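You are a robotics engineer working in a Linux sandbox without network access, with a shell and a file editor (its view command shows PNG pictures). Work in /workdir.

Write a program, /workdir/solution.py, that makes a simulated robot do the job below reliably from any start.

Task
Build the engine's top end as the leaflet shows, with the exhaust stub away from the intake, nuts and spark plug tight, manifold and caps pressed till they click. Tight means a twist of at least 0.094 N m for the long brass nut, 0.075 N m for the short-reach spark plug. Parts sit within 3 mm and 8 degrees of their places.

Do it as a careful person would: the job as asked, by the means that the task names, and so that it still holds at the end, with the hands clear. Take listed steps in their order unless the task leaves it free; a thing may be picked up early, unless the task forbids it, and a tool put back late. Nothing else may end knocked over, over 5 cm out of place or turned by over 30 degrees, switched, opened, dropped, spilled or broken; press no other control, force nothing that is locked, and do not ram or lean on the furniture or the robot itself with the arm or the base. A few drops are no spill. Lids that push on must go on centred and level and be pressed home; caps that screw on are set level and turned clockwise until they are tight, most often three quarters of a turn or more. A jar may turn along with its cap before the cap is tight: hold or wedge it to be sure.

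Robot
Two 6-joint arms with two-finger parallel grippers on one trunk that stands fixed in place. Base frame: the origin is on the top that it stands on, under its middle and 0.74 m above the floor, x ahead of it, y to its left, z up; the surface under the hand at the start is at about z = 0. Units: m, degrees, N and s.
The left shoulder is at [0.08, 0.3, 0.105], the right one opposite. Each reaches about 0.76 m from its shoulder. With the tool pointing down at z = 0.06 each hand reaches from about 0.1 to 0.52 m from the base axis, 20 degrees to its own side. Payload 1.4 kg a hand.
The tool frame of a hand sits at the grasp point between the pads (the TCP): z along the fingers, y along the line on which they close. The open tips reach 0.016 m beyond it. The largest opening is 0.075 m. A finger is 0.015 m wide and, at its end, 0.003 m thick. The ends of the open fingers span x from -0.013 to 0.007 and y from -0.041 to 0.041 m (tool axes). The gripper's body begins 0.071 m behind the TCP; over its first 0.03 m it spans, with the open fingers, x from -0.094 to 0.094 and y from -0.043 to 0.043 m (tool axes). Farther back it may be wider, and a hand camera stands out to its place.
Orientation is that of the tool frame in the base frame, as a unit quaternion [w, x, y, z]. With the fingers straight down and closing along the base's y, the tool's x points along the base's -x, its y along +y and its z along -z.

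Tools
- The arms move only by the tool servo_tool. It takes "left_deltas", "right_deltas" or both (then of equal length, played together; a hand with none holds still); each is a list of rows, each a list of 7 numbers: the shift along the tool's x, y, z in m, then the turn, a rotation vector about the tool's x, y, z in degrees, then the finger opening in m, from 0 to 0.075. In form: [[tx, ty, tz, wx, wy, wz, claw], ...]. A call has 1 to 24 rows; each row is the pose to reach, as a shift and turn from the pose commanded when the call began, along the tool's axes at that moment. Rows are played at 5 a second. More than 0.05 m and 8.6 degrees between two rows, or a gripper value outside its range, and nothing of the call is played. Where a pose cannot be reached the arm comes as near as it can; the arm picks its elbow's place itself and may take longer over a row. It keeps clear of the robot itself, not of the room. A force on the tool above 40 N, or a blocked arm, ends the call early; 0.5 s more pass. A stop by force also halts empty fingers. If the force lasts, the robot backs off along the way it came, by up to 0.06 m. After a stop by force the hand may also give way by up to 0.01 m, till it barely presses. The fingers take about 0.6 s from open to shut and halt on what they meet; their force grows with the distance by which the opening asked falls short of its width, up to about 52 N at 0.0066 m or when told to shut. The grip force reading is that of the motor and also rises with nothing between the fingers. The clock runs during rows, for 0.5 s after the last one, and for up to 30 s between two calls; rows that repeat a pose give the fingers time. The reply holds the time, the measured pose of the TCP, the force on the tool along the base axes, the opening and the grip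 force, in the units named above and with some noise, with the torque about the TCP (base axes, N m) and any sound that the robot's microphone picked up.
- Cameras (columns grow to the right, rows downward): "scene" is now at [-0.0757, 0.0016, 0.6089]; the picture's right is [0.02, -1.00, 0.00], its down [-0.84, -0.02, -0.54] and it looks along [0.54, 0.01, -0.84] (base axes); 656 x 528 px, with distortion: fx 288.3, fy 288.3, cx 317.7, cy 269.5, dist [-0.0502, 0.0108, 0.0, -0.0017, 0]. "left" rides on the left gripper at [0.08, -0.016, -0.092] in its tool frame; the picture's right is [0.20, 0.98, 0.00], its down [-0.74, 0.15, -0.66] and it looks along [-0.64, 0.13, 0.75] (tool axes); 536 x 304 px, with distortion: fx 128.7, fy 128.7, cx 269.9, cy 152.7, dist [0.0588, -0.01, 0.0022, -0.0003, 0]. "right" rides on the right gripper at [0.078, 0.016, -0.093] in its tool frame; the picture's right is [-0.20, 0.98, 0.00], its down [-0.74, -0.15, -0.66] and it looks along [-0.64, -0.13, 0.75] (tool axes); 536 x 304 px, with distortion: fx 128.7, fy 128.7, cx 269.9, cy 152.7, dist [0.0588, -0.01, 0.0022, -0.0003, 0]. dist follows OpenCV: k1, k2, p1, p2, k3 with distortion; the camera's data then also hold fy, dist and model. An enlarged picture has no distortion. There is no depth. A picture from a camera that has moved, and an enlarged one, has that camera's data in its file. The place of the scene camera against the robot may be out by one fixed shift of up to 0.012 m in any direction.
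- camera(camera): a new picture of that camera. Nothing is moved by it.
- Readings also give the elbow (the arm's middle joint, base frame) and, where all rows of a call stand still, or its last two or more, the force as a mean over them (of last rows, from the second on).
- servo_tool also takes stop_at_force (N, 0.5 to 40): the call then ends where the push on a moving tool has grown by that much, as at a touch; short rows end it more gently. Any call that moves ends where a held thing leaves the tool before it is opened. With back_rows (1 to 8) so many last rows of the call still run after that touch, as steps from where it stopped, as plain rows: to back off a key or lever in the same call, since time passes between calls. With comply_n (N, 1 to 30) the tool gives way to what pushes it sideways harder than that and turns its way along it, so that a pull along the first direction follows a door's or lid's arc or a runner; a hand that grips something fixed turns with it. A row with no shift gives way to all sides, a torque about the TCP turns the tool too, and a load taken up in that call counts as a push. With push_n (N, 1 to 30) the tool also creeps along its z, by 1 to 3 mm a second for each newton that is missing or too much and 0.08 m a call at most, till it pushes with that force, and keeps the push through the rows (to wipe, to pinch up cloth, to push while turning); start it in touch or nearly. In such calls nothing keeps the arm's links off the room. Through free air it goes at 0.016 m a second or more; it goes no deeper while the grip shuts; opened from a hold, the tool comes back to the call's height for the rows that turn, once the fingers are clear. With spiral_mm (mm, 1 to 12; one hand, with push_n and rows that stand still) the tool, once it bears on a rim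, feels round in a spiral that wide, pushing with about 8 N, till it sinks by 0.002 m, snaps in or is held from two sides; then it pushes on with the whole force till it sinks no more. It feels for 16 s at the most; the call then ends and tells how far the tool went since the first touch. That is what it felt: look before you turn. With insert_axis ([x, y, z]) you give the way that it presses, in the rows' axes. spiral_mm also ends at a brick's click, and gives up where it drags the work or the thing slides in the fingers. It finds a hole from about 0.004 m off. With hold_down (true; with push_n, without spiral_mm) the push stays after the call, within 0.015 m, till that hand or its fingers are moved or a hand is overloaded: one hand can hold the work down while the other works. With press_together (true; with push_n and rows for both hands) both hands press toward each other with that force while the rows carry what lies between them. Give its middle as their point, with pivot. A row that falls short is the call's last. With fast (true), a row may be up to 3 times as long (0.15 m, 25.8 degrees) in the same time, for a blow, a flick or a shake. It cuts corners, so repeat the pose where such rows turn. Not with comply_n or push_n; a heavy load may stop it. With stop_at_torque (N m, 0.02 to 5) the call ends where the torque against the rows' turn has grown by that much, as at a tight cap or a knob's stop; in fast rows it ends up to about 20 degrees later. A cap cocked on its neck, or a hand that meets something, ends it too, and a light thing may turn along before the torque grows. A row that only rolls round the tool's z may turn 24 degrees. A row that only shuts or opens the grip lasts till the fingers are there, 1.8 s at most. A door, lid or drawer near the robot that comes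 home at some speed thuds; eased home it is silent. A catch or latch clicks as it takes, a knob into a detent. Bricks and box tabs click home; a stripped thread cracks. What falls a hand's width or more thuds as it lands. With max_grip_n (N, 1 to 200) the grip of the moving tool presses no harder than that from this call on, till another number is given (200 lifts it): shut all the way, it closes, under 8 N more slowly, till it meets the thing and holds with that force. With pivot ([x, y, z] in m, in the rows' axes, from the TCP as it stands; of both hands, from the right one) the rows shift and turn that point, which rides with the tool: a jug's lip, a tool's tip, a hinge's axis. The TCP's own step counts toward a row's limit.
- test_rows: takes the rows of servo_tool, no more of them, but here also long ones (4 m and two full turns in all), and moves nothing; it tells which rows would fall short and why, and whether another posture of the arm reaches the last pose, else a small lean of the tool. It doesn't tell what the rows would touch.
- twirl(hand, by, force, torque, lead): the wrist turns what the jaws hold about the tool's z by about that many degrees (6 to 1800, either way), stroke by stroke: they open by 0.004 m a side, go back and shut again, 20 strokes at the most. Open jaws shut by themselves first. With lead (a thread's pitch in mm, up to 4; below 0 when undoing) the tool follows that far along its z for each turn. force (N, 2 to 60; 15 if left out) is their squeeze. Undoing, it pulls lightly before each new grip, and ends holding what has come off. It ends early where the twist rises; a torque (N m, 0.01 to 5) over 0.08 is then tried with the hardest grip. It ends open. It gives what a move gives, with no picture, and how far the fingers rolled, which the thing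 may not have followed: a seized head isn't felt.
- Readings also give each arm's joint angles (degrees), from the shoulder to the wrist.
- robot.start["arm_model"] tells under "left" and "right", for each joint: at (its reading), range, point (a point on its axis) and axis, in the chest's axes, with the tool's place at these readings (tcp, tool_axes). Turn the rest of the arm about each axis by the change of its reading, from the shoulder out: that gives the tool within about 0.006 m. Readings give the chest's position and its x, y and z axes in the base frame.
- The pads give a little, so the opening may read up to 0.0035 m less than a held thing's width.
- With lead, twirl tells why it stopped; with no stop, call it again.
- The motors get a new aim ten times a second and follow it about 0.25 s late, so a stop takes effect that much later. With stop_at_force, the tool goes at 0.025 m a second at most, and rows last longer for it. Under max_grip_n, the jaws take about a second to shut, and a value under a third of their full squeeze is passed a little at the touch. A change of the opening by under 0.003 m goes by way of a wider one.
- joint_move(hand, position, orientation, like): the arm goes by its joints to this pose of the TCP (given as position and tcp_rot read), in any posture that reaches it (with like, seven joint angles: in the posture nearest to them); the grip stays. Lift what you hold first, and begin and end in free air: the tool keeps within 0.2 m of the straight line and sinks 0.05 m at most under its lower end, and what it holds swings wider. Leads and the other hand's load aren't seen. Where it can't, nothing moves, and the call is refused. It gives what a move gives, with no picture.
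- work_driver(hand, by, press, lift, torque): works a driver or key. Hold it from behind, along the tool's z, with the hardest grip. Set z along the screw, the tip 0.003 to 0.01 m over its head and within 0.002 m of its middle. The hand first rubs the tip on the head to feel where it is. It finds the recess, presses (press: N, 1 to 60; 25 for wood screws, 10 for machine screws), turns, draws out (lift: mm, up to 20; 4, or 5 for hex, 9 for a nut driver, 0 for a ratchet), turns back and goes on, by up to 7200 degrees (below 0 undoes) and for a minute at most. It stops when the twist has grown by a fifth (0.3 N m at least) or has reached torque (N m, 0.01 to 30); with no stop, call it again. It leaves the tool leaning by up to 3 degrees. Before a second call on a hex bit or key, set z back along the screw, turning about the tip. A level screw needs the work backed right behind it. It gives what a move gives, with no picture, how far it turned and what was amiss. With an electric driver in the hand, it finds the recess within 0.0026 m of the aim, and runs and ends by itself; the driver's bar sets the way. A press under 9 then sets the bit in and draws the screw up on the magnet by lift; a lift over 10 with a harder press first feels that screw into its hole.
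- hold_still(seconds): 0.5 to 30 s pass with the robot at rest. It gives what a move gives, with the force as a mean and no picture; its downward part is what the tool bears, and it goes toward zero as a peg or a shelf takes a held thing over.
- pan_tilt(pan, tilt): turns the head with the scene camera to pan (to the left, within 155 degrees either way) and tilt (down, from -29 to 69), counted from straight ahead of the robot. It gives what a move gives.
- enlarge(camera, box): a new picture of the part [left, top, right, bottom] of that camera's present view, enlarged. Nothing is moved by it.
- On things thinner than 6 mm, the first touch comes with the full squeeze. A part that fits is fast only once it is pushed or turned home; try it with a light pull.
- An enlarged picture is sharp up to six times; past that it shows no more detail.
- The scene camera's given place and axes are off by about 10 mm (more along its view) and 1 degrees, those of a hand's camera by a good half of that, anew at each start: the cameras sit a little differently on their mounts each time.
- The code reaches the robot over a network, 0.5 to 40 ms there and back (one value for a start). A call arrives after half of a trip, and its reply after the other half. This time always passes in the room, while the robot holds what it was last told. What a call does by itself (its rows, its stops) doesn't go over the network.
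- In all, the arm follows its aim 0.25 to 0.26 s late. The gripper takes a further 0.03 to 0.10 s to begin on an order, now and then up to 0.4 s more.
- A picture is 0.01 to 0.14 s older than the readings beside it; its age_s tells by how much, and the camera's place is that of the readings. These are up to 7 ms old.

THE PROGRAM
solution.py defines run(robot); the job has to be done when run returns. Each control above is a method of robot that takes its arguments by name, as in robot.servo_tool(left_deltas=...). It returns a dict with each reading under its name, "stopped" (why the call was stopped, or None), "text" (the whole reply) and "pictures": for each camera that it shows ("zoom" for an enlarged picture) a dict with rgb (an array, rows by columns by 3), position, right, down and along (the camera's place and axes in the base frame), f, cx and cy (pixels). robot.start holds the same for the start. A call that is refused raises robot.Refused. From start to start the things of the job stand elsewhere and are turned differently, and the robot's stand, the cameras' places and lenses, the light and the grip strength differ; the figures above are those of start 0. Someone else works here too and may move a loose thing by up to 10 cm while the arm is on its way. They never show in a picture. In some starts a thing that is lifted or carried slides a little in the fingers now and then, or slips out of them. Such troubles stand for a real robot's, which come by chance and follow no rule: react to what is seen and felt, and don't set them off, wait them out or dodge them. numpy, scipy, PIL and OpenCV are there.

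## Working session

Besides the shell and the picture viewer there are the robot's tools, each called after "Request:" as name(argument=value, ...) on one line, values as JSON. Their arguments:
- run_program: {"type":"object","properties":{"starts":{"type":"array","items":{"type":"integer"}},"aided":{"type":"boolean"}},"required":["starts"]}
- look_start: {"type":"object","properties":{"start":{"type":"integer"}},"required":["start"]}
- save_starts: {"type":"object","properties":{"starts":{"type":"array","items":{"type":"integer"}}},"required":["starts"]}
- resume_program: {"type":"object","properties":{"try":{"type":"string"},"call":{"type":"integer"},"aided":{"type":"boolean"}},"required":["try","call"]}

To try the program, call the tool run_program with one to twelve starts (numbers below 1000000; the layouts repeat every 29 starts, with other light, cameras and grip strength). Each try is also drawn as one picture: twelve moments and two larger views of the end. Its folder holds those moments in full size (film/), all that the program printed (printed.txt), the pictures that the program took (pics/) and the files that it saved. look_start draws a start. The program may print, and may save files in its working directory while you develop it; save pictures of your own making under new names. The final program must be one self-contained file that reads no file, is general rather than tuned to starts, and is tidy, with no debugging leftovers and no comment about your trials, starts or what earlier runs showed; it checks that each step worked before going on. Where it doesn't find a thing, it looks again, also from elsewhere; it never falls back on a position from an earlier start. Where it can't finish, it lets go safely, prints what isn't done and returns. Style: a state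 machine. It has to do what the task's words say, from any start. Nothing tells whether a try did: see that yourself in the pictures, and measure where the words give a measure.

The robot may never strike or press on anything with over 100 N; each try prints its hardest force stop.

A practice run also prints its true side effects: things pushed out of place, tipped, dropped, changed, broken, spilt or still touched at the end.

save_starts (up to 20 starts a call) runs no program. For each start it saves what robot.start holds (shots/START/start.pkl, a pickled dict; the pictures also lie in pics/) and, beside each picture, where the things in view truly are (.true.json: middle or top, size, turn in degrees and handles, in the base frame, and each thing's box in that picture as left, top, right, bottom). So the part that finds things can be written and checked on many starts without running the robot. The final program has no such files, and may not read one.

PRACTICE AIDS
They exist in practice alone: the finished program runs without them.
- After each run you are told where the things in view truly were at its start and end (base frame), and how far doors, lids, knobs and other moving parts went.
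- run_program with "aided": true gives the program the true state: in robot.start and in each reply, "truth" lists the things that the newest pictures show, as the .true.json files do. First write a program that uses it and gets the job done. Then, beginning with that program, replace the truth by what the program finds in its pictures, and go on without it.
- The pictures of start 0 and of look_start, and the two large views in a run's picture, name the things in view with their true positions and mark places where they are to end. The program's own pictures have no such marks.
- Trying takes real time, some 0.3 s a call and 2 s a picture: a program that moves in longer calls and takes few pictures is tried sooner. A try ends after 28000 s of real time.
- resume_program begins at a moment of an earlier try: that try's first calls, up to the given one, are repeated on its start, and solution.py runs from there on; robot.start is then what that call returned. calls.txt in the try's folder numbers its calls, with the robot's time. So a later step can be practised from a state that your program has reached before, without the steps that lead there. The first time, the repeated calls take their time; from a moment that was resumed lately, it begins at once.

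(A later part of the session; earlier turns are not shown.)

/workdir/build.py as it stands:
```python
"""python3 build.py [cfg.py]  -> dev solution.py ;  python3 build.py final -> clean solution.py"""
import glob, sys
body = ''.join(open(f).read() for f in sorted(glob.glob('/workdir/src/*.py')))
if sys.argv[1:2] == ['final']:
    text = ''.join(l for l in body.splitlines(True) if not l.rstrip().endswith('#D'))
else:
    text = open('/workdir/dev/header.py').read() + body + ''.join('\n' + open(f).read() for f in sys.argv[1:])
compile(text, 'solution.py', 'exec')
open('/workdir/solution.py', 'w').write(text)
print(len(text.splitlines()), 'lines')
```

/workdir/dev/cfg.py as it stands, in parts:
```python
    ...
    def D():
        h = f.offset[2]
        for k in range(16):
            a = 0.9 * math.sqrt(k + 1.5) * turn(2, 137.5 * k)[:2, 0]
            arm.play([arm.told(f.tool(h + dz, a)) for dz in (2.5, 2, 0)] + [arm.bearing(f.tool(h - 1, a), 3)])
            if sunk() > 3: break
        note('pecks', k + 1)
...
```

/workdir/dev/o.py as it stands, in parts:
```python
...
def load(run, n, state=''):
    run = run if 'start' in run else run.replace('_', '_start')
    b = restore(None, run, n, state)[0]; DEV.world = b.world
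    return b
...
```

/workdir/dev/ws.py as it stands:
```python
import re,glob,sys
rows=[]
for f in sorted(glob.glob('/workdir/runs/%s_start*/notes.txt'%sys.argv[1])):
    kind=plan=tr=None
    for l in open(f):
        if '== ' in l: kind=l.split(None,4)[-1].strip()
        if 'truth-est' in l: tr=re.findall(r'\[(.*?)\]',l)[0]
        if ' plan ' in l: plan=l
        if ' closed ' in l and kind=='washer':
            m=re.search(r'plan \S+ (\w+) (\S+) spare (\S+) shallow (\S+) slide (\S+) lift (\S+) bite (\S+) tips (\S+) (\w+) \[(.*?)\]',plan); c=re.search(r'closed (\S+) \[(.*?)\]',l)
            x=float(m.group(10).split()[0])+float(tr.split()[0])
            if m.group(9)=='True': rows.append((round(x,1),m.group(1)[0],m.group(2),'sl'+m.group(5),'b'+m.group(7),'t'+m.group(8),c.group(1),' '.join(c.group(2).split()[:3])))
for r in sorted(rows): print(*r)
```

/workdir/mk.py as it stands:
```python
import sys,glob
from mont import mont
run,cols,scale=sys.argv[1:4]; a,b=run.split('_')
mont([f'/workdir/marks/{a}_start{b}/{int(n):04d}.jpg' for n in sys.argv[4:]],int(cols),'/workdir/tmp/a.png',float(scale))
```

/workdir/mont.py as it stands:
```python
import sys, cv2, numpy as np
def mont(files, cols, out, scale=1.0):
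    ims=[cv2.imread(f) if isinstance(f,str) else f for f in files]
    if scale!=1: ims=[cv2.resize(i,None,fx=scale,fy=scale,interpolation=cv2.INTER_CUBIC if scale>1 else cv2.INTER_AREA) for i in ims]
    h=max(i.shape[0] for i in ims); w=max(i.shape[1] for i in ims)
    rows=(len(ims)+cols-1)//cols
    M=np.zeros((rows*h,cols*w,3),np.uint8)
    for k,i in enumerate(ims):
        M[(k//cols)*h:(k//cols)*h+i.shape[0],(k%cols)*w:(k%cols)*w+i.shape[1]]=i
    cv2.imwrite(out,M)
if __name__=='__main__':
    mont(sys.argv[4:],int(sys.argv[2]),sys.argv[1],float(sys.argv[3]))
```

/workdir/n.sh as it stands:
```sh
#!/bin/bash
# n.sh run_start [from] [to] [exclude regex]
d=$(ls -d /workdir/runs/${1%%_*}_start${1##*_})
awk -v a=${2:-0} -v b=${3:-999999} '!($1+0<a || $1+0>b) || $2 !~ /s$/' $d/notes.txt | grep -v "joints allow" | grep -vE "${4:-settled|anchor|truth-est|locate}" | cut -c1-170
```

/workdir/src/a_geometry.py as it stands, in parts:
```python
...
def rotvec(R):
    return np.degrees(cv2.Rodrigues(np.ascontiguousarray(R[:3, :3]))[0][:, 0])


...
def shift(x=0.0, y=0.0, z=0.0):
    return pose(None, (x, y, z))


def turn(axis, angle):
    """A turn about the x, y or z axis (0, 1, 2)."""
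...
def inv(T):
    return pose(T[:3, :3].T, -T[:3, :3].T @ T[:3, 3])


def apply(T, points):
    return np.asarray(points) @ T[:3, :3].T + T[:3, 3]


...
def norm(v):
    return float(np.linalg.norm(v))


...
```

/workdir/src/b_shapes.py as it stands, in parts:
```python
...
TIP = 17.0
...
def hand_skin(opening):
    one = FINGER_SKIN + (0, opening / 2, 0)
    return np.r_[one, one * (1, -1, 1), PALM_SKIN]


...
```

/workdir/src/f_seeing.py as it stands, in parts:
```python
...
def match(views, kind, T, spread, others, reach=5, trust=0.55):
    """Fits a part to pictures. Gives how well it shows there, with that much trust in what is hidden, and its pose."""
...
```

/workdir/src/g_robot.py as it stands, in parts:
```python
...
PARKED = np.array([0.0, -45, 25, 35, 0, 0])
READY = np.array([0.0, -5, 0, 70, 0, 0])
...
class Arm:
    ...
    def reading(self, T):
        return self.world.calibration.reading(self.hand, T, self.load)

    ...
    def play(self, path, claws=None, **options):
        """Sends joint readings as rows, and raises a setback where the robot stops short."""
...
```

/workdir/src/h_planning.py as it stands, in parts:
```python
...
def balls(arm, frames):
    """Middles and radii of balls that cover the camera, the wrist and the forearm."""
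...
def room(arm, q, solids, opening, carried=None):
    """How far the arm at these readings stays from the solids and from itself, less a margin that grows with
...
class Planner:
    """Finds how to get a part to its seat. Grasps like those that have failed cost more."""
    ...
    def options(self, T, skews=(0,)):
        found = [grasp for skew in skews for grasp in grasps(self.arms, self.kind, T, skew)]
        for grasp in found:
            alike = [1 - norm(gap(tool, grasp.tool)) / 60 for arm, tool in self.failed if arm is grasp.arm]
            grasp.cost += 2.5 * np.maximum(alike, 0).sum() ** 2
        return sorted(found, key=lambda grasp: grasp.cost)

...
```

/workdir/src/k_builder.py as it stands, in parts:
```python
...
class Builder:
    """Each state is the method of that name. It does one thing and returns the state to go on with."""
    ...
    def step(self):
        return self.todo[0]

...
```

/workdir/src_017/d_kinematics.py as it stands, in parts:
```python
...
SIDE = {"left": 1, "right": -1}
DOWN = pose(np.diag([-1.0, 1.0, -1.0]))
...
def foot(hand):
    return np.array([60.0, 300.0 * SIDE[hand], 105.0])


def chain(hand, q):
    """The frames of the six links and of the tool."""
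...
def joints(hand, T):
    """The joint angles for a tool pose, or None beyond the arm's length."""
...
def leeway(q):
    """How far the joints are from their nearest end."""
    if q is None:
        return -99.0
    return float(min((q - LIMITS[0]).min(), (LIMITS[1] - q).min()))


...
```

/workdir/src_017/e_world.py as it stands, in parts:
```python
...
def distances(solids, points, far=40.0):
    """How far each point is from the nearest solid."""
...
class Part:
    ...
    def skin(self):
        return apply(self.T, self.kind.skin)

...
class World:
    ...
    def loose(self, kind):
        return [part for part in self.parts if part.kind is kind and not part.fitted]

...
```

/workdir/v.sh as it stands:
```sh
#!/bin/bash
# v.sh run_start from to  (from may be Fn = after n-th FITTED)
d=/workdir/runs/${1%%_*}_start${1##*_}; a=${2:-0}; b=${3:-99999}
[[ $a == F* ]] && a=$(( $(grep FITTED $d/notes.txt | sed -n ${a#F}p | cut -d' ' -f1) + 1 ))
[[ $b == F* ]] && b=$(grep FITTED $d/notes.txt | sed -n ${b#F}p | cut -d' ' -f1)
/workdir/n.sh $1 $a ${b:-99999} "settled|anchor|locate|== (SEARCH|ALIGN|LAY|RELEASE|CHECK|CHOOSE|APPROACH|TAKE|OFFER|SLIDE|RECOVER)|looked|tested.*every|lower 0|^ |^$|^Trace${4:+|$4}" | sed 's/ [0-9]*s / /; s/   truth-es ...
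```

```bash
cd /workdir; cat > tmp/near.py <<'E'
exec(open('/workdir/dev/o.py').read())
def parts_of(arm,q,solids,opening):
    frames = arm.frames(q); skin = hand_skin(opening); middles, radii = balls(arm, frames); points = apply(frames[-1], skin)
    m = np.r_[0.04 * np.maximum(TIP - skin[:, 2], 0), radii + 4]
    out={}
    a=np.r_[distances(solids, points, 25.0), distances(solids, middles, 70.0)]-m
    out['solid']=(a.min().round(1), a.argmin()-len(skin))
    kept_off = np.r_[62 + 0.16 * (TIP - skin[:, 2]), [54] * 4]
    for nm,limb, low, high, radius in (('upper',frames[1], 40, 264, 36), ('base',frames[0], -105, 35, kept_off)):
        x, y, z = apply(inv(limb), np.r_[points, middles[:4]]).T
        a=np.sqrt(x * x + y * y + (z - np.clip(z, low, high)) ** 2) - radius - m[:len(x)]
        k=a.argmin(); out[nm]=(a.min().round(1), k-len(skin) if k>=len(skin) else skin[k].round().tolist())
    return out
for a in sys.argv[1:]:
    run,n,st=a.split(':'); b=load(run,int(n),st); W=b.world
    for p in W.loose(b.step.kind):
        print(a,p.middle,'base',apply(inv(W.base),p.middle),[ (arm.hand, norm((p.middle-arm.frames(arm.q)[0][:3,3])[:2]).__round__()) for arm in b.rig.arms])
        P=Planner(W,b.rig.arms,b.step,p,[]); o=P.options(p.T)
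        rs=sorted([(room(g.arm,g.arm.reading(shift(z=3)@g.tool),P.solids,g.width+6),i) for i,g in enumerate(o) if g.arm.reading(shift(z=3)@g.tool) is not None],reverse=True)
        print(len(o))
        for hand in SIDE:
          for r,i in [x for x in rs if o[x[1]].arm.hand==hand][:4]:
            g=o[i]; q=g.arm.reading(shift(z=3)@g.tool); print('  %.1f'%r,g.arm.hand,g.lean,g.azimuth,q,'%.1f'%g.cost,parts_of(g.arm,q,P.solids,g.width+6), 'read r %.0f'%norm((chain(hand,q)[-1][:3,3]-foot('right'))[:2]))
E
python3 tmp/near.py 020_3:745:PEER 020_9:864:APPROACH 2>&1 | sed 's/np.float64//g; s/np.int64//g'; ls tmp/probe.pkl; sed -n 60,95p src/b_shapes.py
```

```text
020_3:745:PEER [-189.1 -447.     9. ] base [ 120.6 -342.4    9.2] [('left', 645), ('right', 73)]
190
  -21.5 left -60 180 [-74.5  62.7 -43.6  24.8 -46.2  35.7] 44.1 {'solid': ((-21.5), (0)), 'upper': ((264.3), (3)), 'base': ((458.7), (0))} read r 78
  -25.7 left -60 210 [-80.2  49.1 -14.8  -3.3 -17.4  10.5] 46.1 {'solid': ((-25.7), (-331)), 'upper': ((290.8), (3)), 'base': ((422.8), (0))} read r 74
  -25.8 left -55 210 [-80.6  51.3 -23.    7.7 -16.3  11.6] 45.9 {'solid': ((-25.8), (-301)), 'upper': ((286.5), (3)), 'base': ((422.0), (0))} read r 74
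  -26.0 left -50 210 [-81.   55.  -33.4  19.4 -15.1  12.7] 45.6 {'solid': ((-26.0), (-248)), 'upper': ((278.6), (3)), 'base': ((422.2), (0))} read r 75
  -6.9 right 50 270 [-37.2  26.2  39.   75.3  -0.    2.4] 5.1 {'solid': ((-6.9), (-361)), 'upper': ((-4.8), (0)), 'base': ((0.7), [6.0, -10.0, 17.0])} read r 80
  -9.3 right 45 270 [-37.1  20.9  41.1  73.5  -0.1   2.6] 4.7 {'solid': ((3.0), (-361)), 'upper': ((-9.3), (0)), 'base': ((0.6), [6.0, -10.0, 17.0])} read r 80
  -10.0 right 30 240 [-55.7   1.9  49.8  67.8   4.8  12.6] 0.7 {'solid': ((-8.0), (5)), 'upper': ((-6.4), (0)), 'base': ((-10.0), (0))} read r 77
  -10.3 right 50 300 [-16.4  25.8  40.2  74.7  -6.8  -3.8] 2.1 {'solid': ((-6.9), (-361)), 'upper': ((-10.3), (0)), 'base': ((-3.4), [6.0, 12.0, 17.0])} read r 80
020_9:864:APPROACH [-196.  -293.2    9. ] base [ 114.6 -238.5    8.7] [('left', 540), ('right', 75)]
224
  9.0 left -40 150 [-77.7  48.3 -29.2  46.2 -34.5  52. ] 19.5 {'solid': ((9.0), (-1463)), 'upper': ((241.6), (3)), 'base': ((379.4), (0))} read r 78
  9.0 left -45 180 [-80.3  34.6  -0.9  12.4 -19.7  18.7] 16.1 {'solid': ((9.0), (-1463)), 'upper': ((281.2), (3)), 'base': ((326.2), (0))} read r 78
  8.5 left -45 150 [-76.3  45.8 -22.8  39.5 -39.1  51.4] 19.7 {'solid': ((8.5), (0)), 'upper': ((248.9), (3)), 'base': ((377.4), [4.0, -44.0, -92.0])} read r 79
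  6.4 left -40 180 [-81.1  37.5  -8.4  21.8 -17.4  19.6] 15.9 {'solid': ((6.4), (-401)), 'upper': ((274.0), (3)), 'base': ((328.4), (0))} read r 77
  -1.4 right 25 300 [27.5 -4.2 52.2 64.6  8.4 16. ] 0.5 {'solid': ((4.5), (-382)), 'upper': ((8.3), (0)), 'base': ((-1.4), [6.0, -12.0, 17.0])} read r 87
  -1.9 right 30 300 [26.5  1.7 50.2 65.7  9.1 14.5] 0.7 {'solid': ((-1.9), (-383)), 'upper': ((8.7), (0)), 'base': ((-1.6), [6.0, -12.0, 17.0])} read r 87
  -2.9 right 20 300 [ 28.7 -10.2  54.1  63.6   7.5  17.7] 0.3 {'solid': ((8.4), (0)), 'upper': ((8.5), (0)), 'base': ((-2.9), (0))} read r 87
  -3.1 right 40 330 [45.1 15.4 43.1 69.9  4.2  4. ] 4.3 {'solid': ((-0.7), (-358)), 'upper': ((-3.1), (0)), 'base': ((2.7), [6.0, -13.0, 17.0])} read r 87
tmp/probe.pkl
             for z, front, rear, pad, back, bevel in sections]
    return loft(rings + [np.broadcast_to(rings[-1].mean(0), (4, 3))], 2).where(lambda x, y, z: z > -50)


FINGER = finger()
TIP = 17.0
TOE = np.array([(x, y, TIP) for x in (-6.5, -3, 0, 3, 6) for y in (0, 3)])
FINGER_SKIN = np.r_[TOE, [p for p in FINGER.dots(3.0) if 2 < p[2] < 15], [p for p in FINGER.dots(6.0) if p[2] <= 2]]
PALM = block(92, 88, -92, -61, step=100).at(-42)
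PALM_SKIN = PALM.dots(10.0)
WRIST = PALM + prism(circle(40, -205, 8), -92, 200).at(-44) + block(80, 30, -112, -88, step=100).at(35)
LENS = block(40, 40, -28, -2, step=100)
LIMB = lathe([(0, -45), (45, -45), (45, 300), (0, 300)], 8, 400)
PEDESTAL = prism(circle(50, 0, 8), 140, 400)
POLE = loft([circle(20, 100, 8), circle(20, 550, 8) - (68, 0, 0)], 500) + prism(circle(52, 0, 8), 50, 400)


def fingers(opening):
    one = FINGER.at(0, opening / 2)
    return one + one.moved(np.diag([1.0, -1, 1, 1]))


def toes(opening):
    one = TOE + (0, opening / 2, 0)
    return np.r_[one, one * (1, -1, 1)]


def hand_skin(opening):
    one = FINGER_SKIN + (0, opening / 2, 0)
    return np.r_[one, one * (1, -1, 1), PALM_SKIN]


# ---------------------------------------------------------------- the parts

Hold = collections.namedtuple("Hold", "width bottom top depth aside", defaults=[0.0])
Hold.__doc__ = """A band round a part for the pads, how deep the tips go past its top and how far beside the axis."""
```

```bash
cd /workdir; cat > dev/probe2.py <<'E'
def run(robot):
    b = Builder(robot); out = []
    for arm in b.rig.arms: arm.play(arm.rows([READY, PARKED], 45))
    arm = b.rig.arms[1]; arm.play(arm.rows([np.array([0, 0, 30, 75, 0, 0.])], 45))
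    start = inv(chain('right', arm.sent)[-1])
    for z, lean, az in itertools.product((4, 18, 40, 65), range(0, 61, 10), range(-90, 91, 22)):
        qs = []
        for r in np.r_[220, 190, 165, 150, 140, np.arange(132, 55, -4.2)][:24]:
            T = shift(60 + r, -300, z) @ turn(2, az) @ turn(1, lean) @ DOWN @ shift(z=6 - TIP)
            q = joints('right', T)
            if leeway(q) > 0: qs.append(np.r_[q, r])
        if len(qs) < 3: continue
        rows = [np.r_[D[:3, 3] / 1000, rotvec(D), 0.022].tolist() for q in qs for D in [start @ chain('right', q[:6])[-1]]]
        try: out.append(((z, lean, az), qs, robot.test_rows(right_deltas=rows)['text']))
        except robot.Refused as e: out.append(((z, lean, az), qs, 'REFUSED ' + str(e)))
    pickle.dump(out, open('/workdir/tmp/probe2.pkl', 'wb'))
E
python3 build.py dev/probe2.py
```

```text
2646 lines
```

Request:
run_program(starts=[3], aided=true)

```text
start 3: the program ran to its end; ended at 13 s after 255 calls; force stops 0; side effects: none; picture: runs/021_start3/film.png
truly, at the start (base frame, m): hollow dowel middle [0.42, -0.215, 0.01], turned -136.0 degrees; hollow dowel middle [0.335, -0.146, 0.019], turned 105.0 degrees; green base gasket middle [0.257, 0.28, 0.018], turned -90.0 degrees; finned cylinder middle [0.437, 0.494, 0.028], turned 109.0 degrees; copper head gasket middle [0.258, 0.39, 0.018], turned -90.0 degrees; cylinder head middle [0.421, 0.178, 0.012], turned 53.0 degrees; thick head washer middle [0.346, 0.407, 0.019], turned -91.0 degrees; thick head washer middle [0.315, 0.36, 0.011], turned -91.0 degrees; thick head washer middle [0.316, 0.327, 0.011], turned -89.0 degrees; thick head washer middle [0.33, 0.289, 0.011], turned -88.0 degrees; reed valve middle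 [0.23, -0.053, 0.011], turned -179.0 degrees; long brass nut middle [0.464, -0.26, 0.009], turned -158.0 degrees; long brass nut middle [0.091, -0.158, 0.009], turned 13.0 degrees; long brass nut middle [0.184, 0.187, 0.009], turned -110.0 degrees; short-reach spark plug middle [0.412, -0.081, 0.034], turned -69.0 degrees; orange suppressor cap middle [0.087, -0.079, 0.022], turned 60.0 degrees
truly, at the end (base frame, m): hollow dowel middle [0.42, -0.215, 0.01], turned -136.0 degrees; hollow dowel middle [0.335, -0.146, 0.019], turned 105.0 degrees; green base gasket middle [0.257, 0.28, 0.018], turned -90.0 degrees; finned cylinder middle [0.437, 0.494, 0.028], turned 109.0 degrees; copper head gasket middle [0.258, 0.39, 0.018], turned -90.0 degrees; cylinder head middle [0.421, 0.178, 0.012], turned 53.0 degrees; thick head washer middle [0.346, 0.407, 0.019], turned -91.0 degrees; thick head washer middle [0.315, 0.36, 0.011], turned -91.0 degrees; thick head washer middle [0.316, 0.327, 0.011], turned -89.0 degrees; thick head washer middle [0.33, 0.289, 0.011], turned -88.0 degrees; reed valve middle [0.23, -0.053, 0.011], turned -179.0 degrees; long brass nut middle [0.464, -0.26, 0.009], turned -158.0 degrees; long brass nut middle [0.091, -0.158, 0.009], turned 13.0 degrees; long brass nut middle [0.122, -0.34, 0.009], turned -38.0 degrees; long brass nut middle [0.184, 0.187, 0.009], turned -110.0 degrees; short-reach spark plug middle [0.412, -0.081, 0.034], turned -69.0 degrees
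```

```bash
cd /workdir; cat > tmp/p2.py <<'E'
exec(open('/workdir/dev/o.py').read())
out=pickle.load(open('tmp/probe2.pkl','rb'))
print(out[40][2][:900]); print(out[22][2][:600])
tab={}; data=[]
for key,qs,text in out:
    m=re.match(r'right hand would fall short: row ([\d, ]+)\(row \d+: ([^;]*);',text)
    if m:
        k=int(m.group(1).split(',')[0]); why=m.group(2)
        tab[key]='%3d%s'%(qs[k-2][6] if k>1 else 999, 'b' if 'body' in why else 'i' if 'itself' in why else 'j' if 'joint' in why else '?')
        if k>1 and 'joint' not in why: data.append((key,qs[k-2],qs[k-1],why))
    else: tab[key]='%3d.'%qs[-1][6]
for z in (4,18,40,65):
    print('z',z, list(range(-90,91,22)))
    for lean in range(0,61,10): print('  lean %2d'%lean,' '.join(tab.get((z,lean,az),'  - ') for az in range(-90,91,22)))
print(collections.Counter(d[3] for d in data))
pickle.dump(data,open('tmp/p2.pkl','wb'))
E
python3 tmp/p2.py
```

```text
right hand would fall short: row 20, 21, 22, 23, 24 (row 20: the arm would meet the robot's body; short by 0.004 m and 0.0 degrees; no clear posture reaches the last pose from here; it does with the tool turned by [-8.0, 11.0, 7.0] degrees about the base axes)
right hand would fall short: row 10, 11, 12, 13, 14, 15, 16, 17, 18, 19, 20, 21, 22, 23, 24 (row 10: the arm would meet the robot's body; short by 0.004 m and 0.0 degrees; no clear posture reaches the last pose from here; it does with the tool turned by [-19.0, 22.0, 7.0] degrees about the base axes)
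z 4 [-90, -68, -46, -24, -2, 20, 42, 64, 86]
  lean  0 127b 123b  98b 119b 165b 165b 132b 119b 123b
  lean 10 127b 110b  81b  98b 140b 150b 127b 106b 119b
  lean 20 119b  94b  73b  85b 119b 127b 123b  98b 115b
  lean 30 110b  85b  68b  77b  98b 102b 110b 102b 102b
  lean 40 106b  85b  64b  64b  77b  85b  89b  98b 102b
  lean 50 106b  81b  60b  56.  60b  64b  73b  85b 102b
  lean 60 106b  81b  56.  56.  56.  56.  56.  77b 102b
z 18 [-90, -68, -46, -24, -2, 20, 42, 64, 86]
  lean  0 132b 123b 102b 106b 165b 165b 127b 123b 127b
  lean 10 127b 115b  85b  89b 140b 140b 127b 110b 127b
  lean 20 123b  98b  68b  81b 115b 119b 115b  98b 119b
  lean 30 115b  81b  64b  73b  94b  98b 102b  98b 110b
  lean 40 106b  81b  64b  64b  73b  81b  85b  94b 102b
  lean 50 106b  81b  60b  56.  60b  68b  73b  85b 102b
  lean 60 106b  81b  60b  56.  56.  56.  60b  77b 102b
z 40 [-90, -68, -46, -24, -2, 20, 42, 64, 86]
  lean  0 132b 123b 102b  81b 150b 165b 119b 123b 127b
  lean 10 127b 119b  89b  77b 123b 127b 115b 115b 127b
  lean 20 127b 106b  77b  68b 102b 106b 106b 102b 123b
  lean 30 123b  98b  73b  60b  85b  94b  89b  89b 115b
  lean 40 115b  85b  73b  56.  73b  81b  85b  85b 106b
  lean 50 106b  81b  73b  56.  60b  68b  73b  85b 102b
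  lean 60 106b  81b  73b  56.  56.  60b  73b  81b 102b
z 65 [-90, -68, -46, -24, -2, 20, 42, 64, 86]
  lean  0 123b 119b 102b  77b 127b 132b 102b 115b 119b
  lean 10 119b 115b  94b  73b 102b 106b  89b 110b 119b
  lean 20 119b 106b  89b  68b  89b  94b  89b 102b 115b
  lean 30 115b 102b  85b  64b  77b  85b  85b  98b 115b
  lean 40 115b  94b  81b  60b  68b  77b  81b  89b 110b
  lean 50 110b  94b  81b  60b  60b  73b  77b  89b 106b
  lean 60 106b  89b  81b  60b  56.  64b  77b  85b 102b
Counter({"the arm would meet the robot's body": 237})
```

```bash
cd /workdir; ./v.sh 020_10 F14 800 | head -30; grep "found spark" runs/020_start10/notes.txt runs/020_start9/notes.txt| head; grep -n "FOOTING" -A3 src/b_shapes.py | head -12; python3 mk.py 020_10 2 0.8 718 720 788 790
```

```text
704 tested left [-84.4 33.9 -6.72 31.2 -21.7 29.7] left hand would fall short: row 15, 16, 17, 18, 19, 20, 21, 22 (row 15: the arm would mee
707 tested left [-68.7 -9.68 45.0 30.7 -11.5 20.0] left hand would fall short: row 10 (row 10: the arm would meet the other arm; short by 0.
714 plan 13.57 left -35 spare 14 shallow 0 slide 1 lift -17.7 bite 5.3 tips 30.2 False [-243.5 -266.1 36.2] None
718 refind spark plug 0.33 [-2.76 -7.00 0.21] z 2.36 tilt 0.18 unrest 0.09
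718   T [5.74 15.6 11.9] z [13.0 83.0] tilt 4 yaw 79.00
720 refind spark plug 0.34 [-2.34 -5.58 0.10] z 2.27 tilt 0.02 unrest 0.01
720   T [5.32 14.2 12.0] z [14.0 83.0] tilt 3 yaw 79.00
720 SETBACK the part isn't where it was seen
720 == SURVEY spark plug
752 found spark plug 0.42 [-265.7 -245.6 34.1] 49.36 0.20
753 tested left [-87.2 35.0 -10.2 41.0 -22.9 40.0] left hand would fall short: row 18, 19, 20, 21, 22 (row 18: the arm would meet the robot'
754 tested left [-86.1 32.3 -4.26 33.9 -26.5 39.4] left hand would fall short: row 18, 19, 20, 21, 22 (row 18: the arm would meet the robot'
755 tested left [-84.8 29.7 1.90 26.5 -30.2 38.8] left hand would fall short: row 18, 19, 20, 21, 22 (row 18: the arm would meet the robot's
756 tested left [-83.5 27.6 7.67 18.9 -33.9 37.9] left hand would fall short: row 18, 19, 20, 21, 22 (row 18: the arm would meet the robot's
757 tested left [-87.6 46.9 -32.5 66.3 -26.8 72.1] left hand would fall short: row 18, 19, 20, 21, 22 (row 18: the arm would meet the robot'
758 tested left [-90.0 28.1 3.39 22.7 -8.66 9.32] left hand would fall short: row 18, 19, 20, 21, 22 (row 18: the arm would meet the robot's
759 tested left [-85.8 45.3 -28.7 63.3 -31.8 73.3] left hand would fall short: row 18, 19, 20, 21, 22 (row 18: the arm would meet the robot'
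760 tested left [-84.0 44.0 -25.4 60.5 -36.9 74.4] left hand would fall short: row 18, 19, 20, 21, 22 (row 18: the arm would meet the robot'
761 tested left [-82.3 43.1 -22.4 57.9 -42.0 75.4] left hand would fall short: row 18, 19, 20, 21, 22 (row 18: the arm would meet the robot'
762 tested left [-80.6 42.6 -19.7 55.4 -47.2 76.4] left hand would fall short: row 18, 19, 20, 21, 22 (row 18: the arm would meet the robot'
766 tested left [-79.0 42.4 -17.3 53.1 -52.4 77.4] left hand would fall short: row 18, 19, 20, 21, 22 (row 18: the arm would meet the robot'
767 tested left [-82.1 26.0 13.1 11.0 -37.6 36.5] left hand would fall short: row 18, 19, 20, 21, 22 (row 18: the arm would meet the robot's
768 tested left [-82.6 46.3 -28.2 68.6 -13.2 -101.4] left hand would fall short: row 18, 19, 20, 21, 22 (row 18: the arm would meet the robo
769 tested left [-80.9 45.5 -25.1 65.6 -18.2 -99.9] left hand would fall short: row 18, 19, 20, 21, 22 (row 18: the arm would meet the robot
770 tested left [-79.3 45.0 -22.3 62.9 -23.2 -98.5] left hand would fall short: row 18, 19, 20, 21, 22 (row 18: the arm would meet the robot
771 tested left [-77.8 44.9 -20.0 60.5 -28.3 -97.1] left hand would fall short: row 18, 19, 20, 21, 22 (row 18: the arm would meet the robot
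772 tested left [-76.3 45.1 -17.9 58.2 -33.3 -95.9] left hand would fall short: row 18, 19, 20, 21, 22 (row 18: the arm would meet the robot
773 tested left [-75.0 45.6 -16.2 56.1 -38.4 -94.7] left hand would fall short: row 18, 19, 20, 21, 22 (row 18: the arm would meet the robot
774 tested left [-73.8 46.5 -14.7 54.1 -43.5 -93.5] left hand would fall short: row 18, 19, 20, 21, 22 (row 18: the arm would meet the robot
775 tested left [-72.8 47.6 -13.5 52.3 -48.5 -92.4] left hand would fall short: row 18, 19, 20, 21, 22 (row 18: the arm would meet the robot
runs/020_start10/notes.txt:32 15s found spark plug 0.42 [-243.5 -266.1 36.2] 61.18 0.42
runs/020_start10/notes.txt:752 1215s found spark plug 0.42 [-265.7 -245.6 34.1] 49.36 0.20
runs/020_start10/notes.txt:894 1467s found spark plug 0.42 [-266.0 -269.2 36.5] 46.62 0.41
runs/020_start10/notes.txt:931 1497s found spark plug 0.45 [-236.1 -261.7 36.4] 48.89 0.28
runs/020_start9/notes.txt:32 15s found spark plug 0.48 [-253.8 -266.4 36.2] 44.56 0.19
49:FOOTING = [lathe([(50, 0), (50, 8), (0, 8)], 32).where(lambda x, y, z: z > 7.9)] + [
50-    block(68, 200, 0, 2, 8).at(60, y).where(lambda x, y, z: (z > 1.9) & (abs(y) < 255)) for y in (-300, 300)]
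51-
52-
```

View /workdir/tmp/a.png

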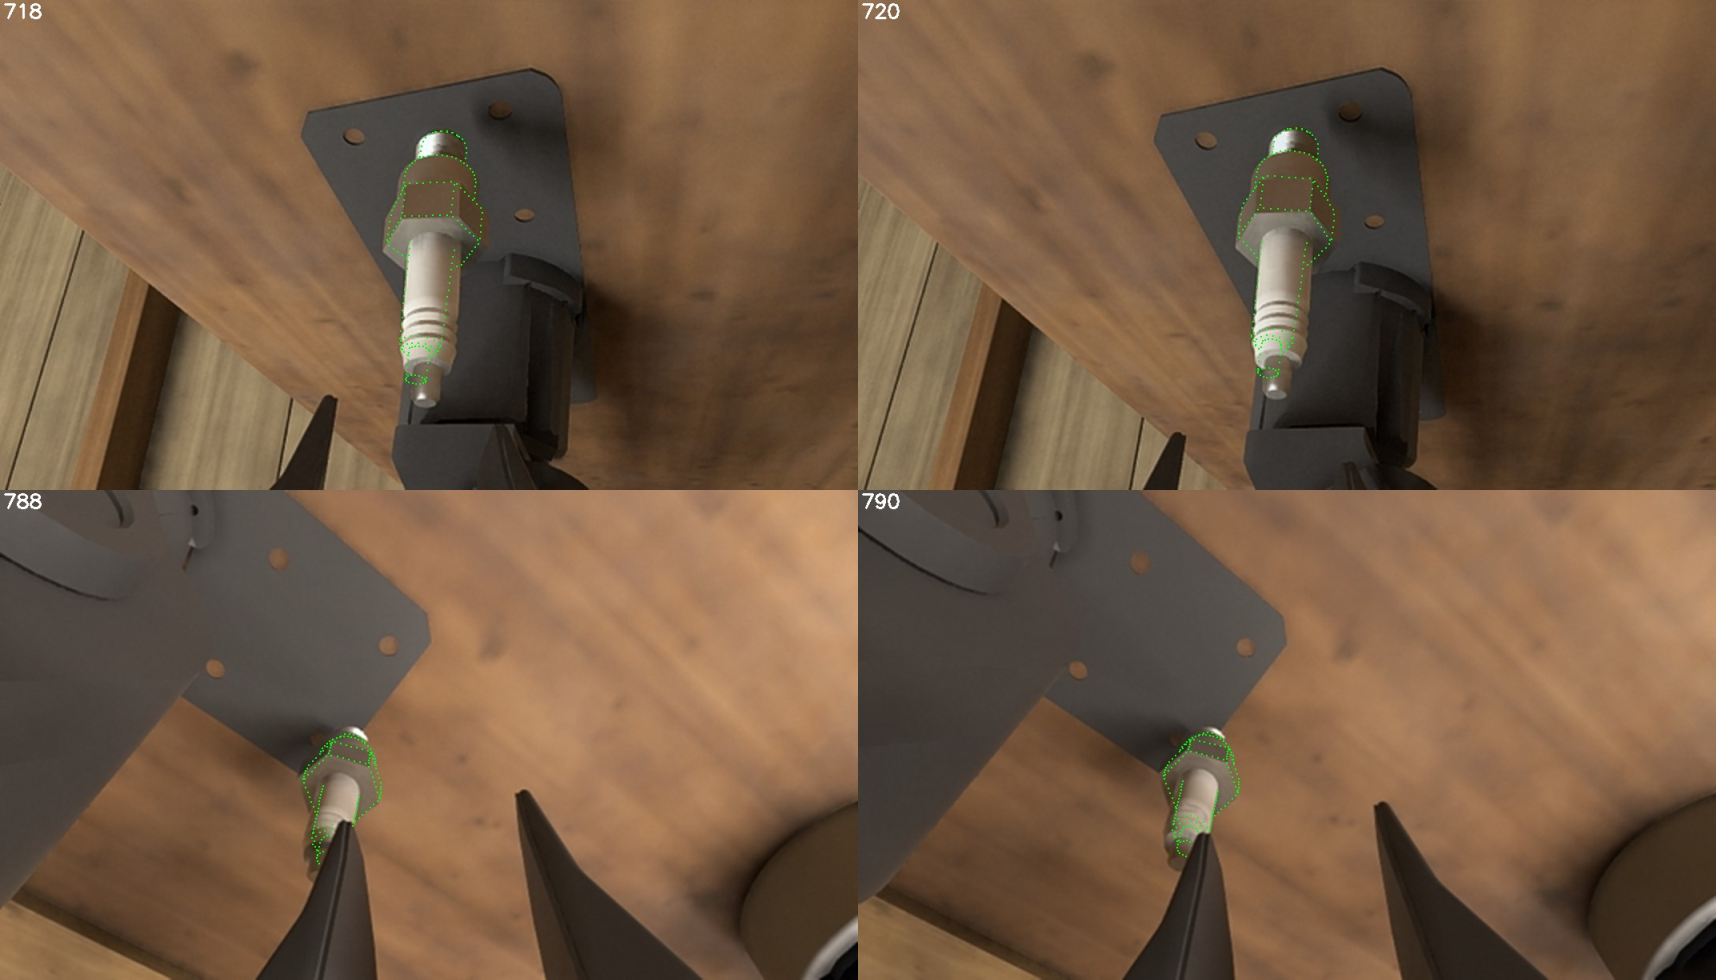

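```bash
cd /workdir; ./v.sh 020_16 F2 F3 "placing|peck|stir" | head -50; echo; ./v.sh 020_16 F9 720 "found" | head -30
```

```text
247 plan 3.56 left -40 spare 14 shallow 0 slide 0 lift -3.8 bite 3.6 tips 29.5 False [-44.7 186.3 18.4] None
251 refind base gasket 0.71 [-0.13 0.39 -0.40] z 17.39 tilt 0.15 unrest 0.48
251   T [-0.03 0.35 0.10] z [17.0 18.0] tilt 0 yaw -88.00
255 plan 3.56 left -40 spare 14 shallow 0 slide 0 lift -3.4 bite 3.6 tips 29.2 False [-44.8 186.7 18.0] None
259 closed 57.00 [-0.78 0.06 -1.63 -0.00 0.00 0.17]
268 inspect 0.61 [0.55 0.29 0.58] [-1.13 -0.15 -0.31 0.18 -0.10 -0.15]
268   T [0.19 1.20 -0.01] z [184.0 186.0] tilt 1 yaw -90.00
271 == ENTER base gasket
282 lower 2 [0.21 -1.06 14.2 -0.31 0.32 -0.54]
285 lower 4 [-0.75 -1.56 14.4 0.09 -0.09 -0.55]
285 released [-0.75 -1.56 14.4 0.09 -0.09 -0.55]
290 check base gasket 0.65 [0.69 0.65 0.63] [1.40 -0.88 14.4 -0.48 -0.43 -0.56] home 0.51
290   T [0.26 1.04 0.14] z [98.0 99.0] tilt 0 yaw -90.00
290 == REGRIP base gasket
296 lower 2 [0.11 -0.03 14.6 -0.57 0.13 -0.08]
299 lower 4 [0.14 0.00 14.6 -0.45 0.54 -0.21]
299 released [0.14 0.00 14.6 -0.45 0.54 -0.21]
304 check base gasket 0.63 [0.68 0.65 0.62] [0.70 -1.77 14.3 -0.59 -0.45 -0.12] home 0.52
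304   T [-0.03 0.94 0.23] z [98.0 99.0] tilt 0 yaw -90.00
304 == REGRIP base gasket
310 lower 2 [-1.80 -1.15 12.6 -0.27 0.43 -0.40]
313 lower 4 [-0.54 0.05 13.0 -0.41 0.47 -0.62]
313 released [-0.54 0.05 13.0 -0.41 0.47 -0.62]
318 check base gasket 0.62 [0.69 0.66 0.61] [1.12 -1.31 14.5 -0.51 -0.34 -0.99] home 0.50
318   T [-0.45 1.49 0.08] z [98.0 99.0] tilt 0 yaw -91.00
318 == REGRIP base gasket
324 lower 2 [-1.49 -0.79 12.2 0.05 0.10 -0.37]
324 released [-1.49 -0.79 12.2 0.05 0.10 -0.37]
329 check base gasket 0.61 [0.70 0.68 0.60] [-0.22 -2.11 14.4 0.32 -1.52 -0.92] home 0.48
329   T [-0.08 1.30 0.12] z [97.0 100.0] tilt 1 yaw -91.00
329 == REGRIP base gasket
335 lower 2 [-1.19 -0.18 9.25 0.24 0.34 -0.19]
335 released [-1.19 -0.18 9.25 0.24 0.34 -0.19]
340 check base gasket 0.69 [0.75 0.67 0.60] [0.50 -0.57 0.38 -0.35 -0.51 -0.20] home 0.69
340   T [0.20 0.77 0.17] z [84.0 85.0] tilt 0 yaw -90.00
340 FITTED base gasket

598 refind washer 0.49 [0.36 0.36 0.18] z 9.10 tilt 0.11 unrest 0.12
598   T [-1.41 1.13 0.44] z [9.00 12.0] tilt 0 yaw -94.00
598 == DRAG washer
605 dragged [-16.0 3.66 -0.45 -0.38 -0.87 0.18] [-18.6 3.71 0.00]
608 plan 4.60 left -20 spare 14 shallow 0 slide 1 lift 1.9 bite 1.1 tips 12.1 True [6.56 243.8 10.6] None
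610 refind washer 0.49 [3.22 0.53 0.03] z 9.13 tilt 0.13 unrest 0.15
610   T [-0.66 0.90 0.42] z [9.00 12.0] tilt 0 yaw -94.00
613 plan 4.52 left -20 spare 14 shallow 0 slide 1 lift 1.9 bite 1.1 tips 12.1 True [9.78 244.4 10.6] None
617 closed 2.40 [-0.84 -0.07 -0.25 -0.02 0.15 0.05]
617 SETBACK the fingers missed the part
620 plan 5.20 left -20 spare 14 shallow 0 slide 1 lift 1.9 bite 1.1 tips 5.2 True [9.78 244.4 10.6] None
622 refind washer 0.18 [-1.74 -1.47 -0.12] z 9.01 tilt 0.10 unrest 0.03
622   T [-1.92 3.37 5.54] z [6.00 26.0] tilt 90 yaw -179.00
624 refind washer 0.21 [-3.26 1.76 2.11] z 7.78 tilt 31.59 unrest 1.43
624   T [-0.40 0.14 3.32] z [6.00 26.0] tilt 90 yaw -179.00
624 SETBACK the part isn't where it was seen
624 == SURVEY washer
638 plan 4.26 right -25 spare 14 shallow 0 slide 1 lift 1.1 bite 2.0 tips 7.6 True [-3.81 0.28 170.3] None
640 refind washer 0.51 [2.51 -0.31 -1.96] z 164.84 tilt 17.01 unrest 0.96
640   T [21.0 -25.7 -0.28] z [166.0 169.0] tilt 0 yaw 0.00
640 plan 5.78 right -30 spare 14 shallow 0 slide 1 lift 2.5 bite 0.8 tips 6.9 True [-1.30 -0.03 168.3] None
644 closed 0.00 [-3.13 -5.55 -1.12 -1.36 0.67 -0.15]
644 SETBACK the fingers missed the part
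646 tested left [-55.7 26.4 -34.0 73.6 5.18 -30.3] left hand would fall short: row 15, 16, 17, 18, 19, 20, 21, 22 (row 15: the arm would mee
646 plan 5.56 left -35 spare 14 shallow 0 slide 1 lift 2.1 bite 1.0 tips 8.1 True [-1.30 -0.03 168.3] None
649 refind washer 0.46 [1.81 -0.38 -2.87] z 162.35 tilt 13.55 unrest 3.41
649   T [19.2 -25.3 2.59] z [166.0 169.0] tilt 0 yaw 0.00
654 tested right [77.5 16.2 18.9 44.0 -0.07 -1.23] right hand would fall short: row 9, 10, 11, 12, 13, 14, 15, 16, 17, 18, 19, 20, 21, 22 (r
655 tested right [77.6 11.3 25.3 37.4 -0.34 -1.04] right hand would fall short: row 9, 10, 11, 12, 13, 14, 15, 16, 17, 18, 19, 20, 21, 22 (r
655 == PEER washer
```

```bash
cd /workdir; ./v.sh 020_0 654 1135 "tested" | head -40; echo; ./v.sh 020_8 755 800 "found" | head -30
```

```text
654 == SURVEY nut
730 found nut 0.46 [-396.2 -181.1 8.95] 28.39 0.00
1115 plan 31.06 right 30 spare 14 shallow 0 slide 1 lift -5.7 bite 6.7 tips 40.0 False [-396.2 -181.1 8.95] 0.00
1118 refind nut 0.21 [11.2 -3.39 -2.54] z -1.07 tilt 83.58 unrest 1.07
1118   T [431.5 123.9 10.6] z [8.00 26.0] tilt 0 yaw 15.00
1120 refind nut 0.34 [15.3 28.2 -2.30] z -1.04 tilt 82.52 unrest 1.03
1120   T [427.4 92.3 10.4] z [8.00 26.0] tilt 0 yaw 15.00
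1120 SETBACK the part isn't where it was seen
1121 == SURVEY nut

756 plan 12.23 right -30 spare 14 shallow 0 slide -2 lift -6.0 bite 3.1 tips 1.6 False [324.1 -315.5 8.97] None
758 refind nut 0.53 [5.99 -4.46 0.50] z 0.45 tilt 0.15 unrest 2.39
758   T [-12.3 -4.08 -0.27] z [0.00 18.0] tilt 0 yaw 75.00
758 plan 5.98 right -30 spare 14 shallow 0 slide 0 lift -6.4 bite 6.0 tips 5.1 False [330.1 -320.0 9.47] None
764 closed 11.50 [1.30 -0.98 1.80 0.19 -0.49 0.19]
766 placing 1.94 75.00 0 (66, 60)
771 inspect 0.25 [0.21 0.08 0.24] [1.14 -0.22 -1.98 -25.5 3.68 -41.4]
771   T [-7.33 -7.77 3.87] z [187.0 206.0] tilt 4 yaw 79.00
771 SETBACK the part doesn't show in the fingers
772 placing 1.94 75.00 0 (66, 60)
777 inspect 0.22 [0.19 0.07 0.24] [1.25 -0.22 -1.65 -26.4 4.98 -42.0]
777   T [-7.57 -7.25 3.76] z [189.0 208.0] tilt 4 yaw 79.00
777 SETBACK the part doesn't show in the fingers
778 !! {'stopped': 'stopped in row 5 (right hand): the held thing left the tool; the commanded pose is now the measured one', 'heard': 'thud
779 SETBACK stopped in row 5 (right hand): the held thing left the tool; the commanded pose is now the measured one
779 == SURVEY nut
793 plan 2.91 right -25 spare 14 shallow 0 slide 0 lift -6.0 bite 6.0 tips 28.6 False [319.7 -324.9 9.01] None
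795 refind nut 0.21 [6.71 -27.4 -1.86] z 0.55 tilt 89.83 unrest 0.62
795   T [-229.2 333.4 2.07] z [0.00 18.0] tilt 0 yaw 30.00
797 refind nut 0.07 [0.82 0.49 -0.02] z -0.02 tilt 0.03 unrest 0.02
797   T [-223.3 305.6 0.22] z [0.00 18.0] tilt 0 yaw 30.00
797 SETBACK the part isn't where it was seen
797 == SURVEY nut
```

```bash
cd /workdir; python3 dev/ws.py 020 | cut -c1-150; ./v.sh 020_0 640 656; ./v.sh 020_0 1121 1160 | head; grep "found nut" runs/020_start0/notes.txt; python3 mk.py 020_8 3 0.6 758 769 771
```

```text
0.6 l 20 sl0 b1.2 t8.0 13.70 2.38 -0.25 1.12
2.8 l -20 sl1 b1.1 t12.3 12.70 -0.30 0.64 0.59
4.2 l -15 sl1 b1.3 t15.5 12.60 -0.16 -0.11 0.15
4.7 l -15 sl1 b1.4 t10.3 12.90 -0.63 -0.74 0.12
5.7 l -15 sl1 b1.4 t7.2 12.90 -0.34 -1.31 0.49
8.5 l -20 sl1 b1.0 t12.2 12.70 -1.13 0.53 -0.09
8.6 l -25 sl1 b1.0 t10.8 12.60 -0.86 1.36 1.58
9.0 l -20 sl1 b1.2 t12.0 13.00 -1.05 0.30 0.20
9.1 l -20 sl1 b1.1 t12.1 2.40 -0.84 -0.07 -0.25
9.6 l -15 sl1 b1.5 t11.0 13.70 0.17 -0.09 0.39
10.5 l -15 sl1 b1.3 t6.6 12.90 0.05 0.19 0.38
11.6 l -15 sl1 b1.2 t7.0 0.00 -1.12 2.11 0.63
12.4 l -15 sl1 b1.4 t8.0 13.70 -0.03 0.04 0.17
19.7 r -30 sl1 b0.8 t6.9 0.00 -3.13 -5.55 -1.12
22.4 l 20 sl1 b1.7 t4.0 13.30 0.26 1.36 0.20
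22.6 l 20 sl0 b1.3 t3.3 2.60 1.62 0.15 1.44
641 plan 15.97 right 35 spare 14 shallow 0 slide 0 lift -5.7 bite 4.8 tips 6.8 False [46.2 -61.7 17.0] 0.00
643 refind nut 0.69 [-0.06 0.16 -0.04] z 7.91 tilt 0.16 unrest 0.09
643   T [0.46 1.02 0.14] z [8.00 26.0] tilt 0 yaw 15.00
649 plan 11.65 right 40 spare 9 shallow 0 slide 0 lift -5.6 bite 4.8 tips 9.8 False [46.1 -61.6 16.9] 0.00
651 refind nut 0.26 [0.38 0.15 0.03] z 7.93 tilt 0.23 unrest 0.07
651   T [0.12 0.91 0.11] z [8.00 26.0] tilt 0 yaw 15.00
653 refind nut 0.36 [0.42 0.28 0.03] z 7.94 tilt 0.18 unrest 0.06
653   T [0.07 0.78 0.11] z [8.00 26.0] tilt 0 yaw 15.00
653 SETBACK the part isn't where it was seen
654 == SURVEY nut
1121 == SURVEY nut
1147 found nut 0.71 [46.8 -61.5 17.1] 47.57 0.03
1157 plan 10.80 right 35 spare 9 shallow 0 slide 0 lift -5.8 bite 4.8 tips 10.2 False [46.8 -61.5 17.1] 0.00
1159 refind nut 0.55 [-0.26 0.32 0.03] z 8.09 tilt 0.08 unrest 0.10
1159   T [-0.02 0.54 -0.04] z [8.00 26.0] tilt 0 yaw 15.00
32 15s found nut 0.75 [118.3 -118.4 9.00] 49.25 0.01
32 15s found nut 0.70 [211.2 -391.0 8.99] 58.63 0.01
32 15s found nut 0.68 [42.3 -444.4 9.01] 86.65 0.01
55 86s found nut 0.52 [46.2 -61.7 17.0] 40.68 0.02
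730 1136s found nut 0.46 [-396.2 -181.1 8.95] 28.39 0.00
1147 1204s found nut 0.71 [46.8 -61.5 17.1] 47.57 0.03
```

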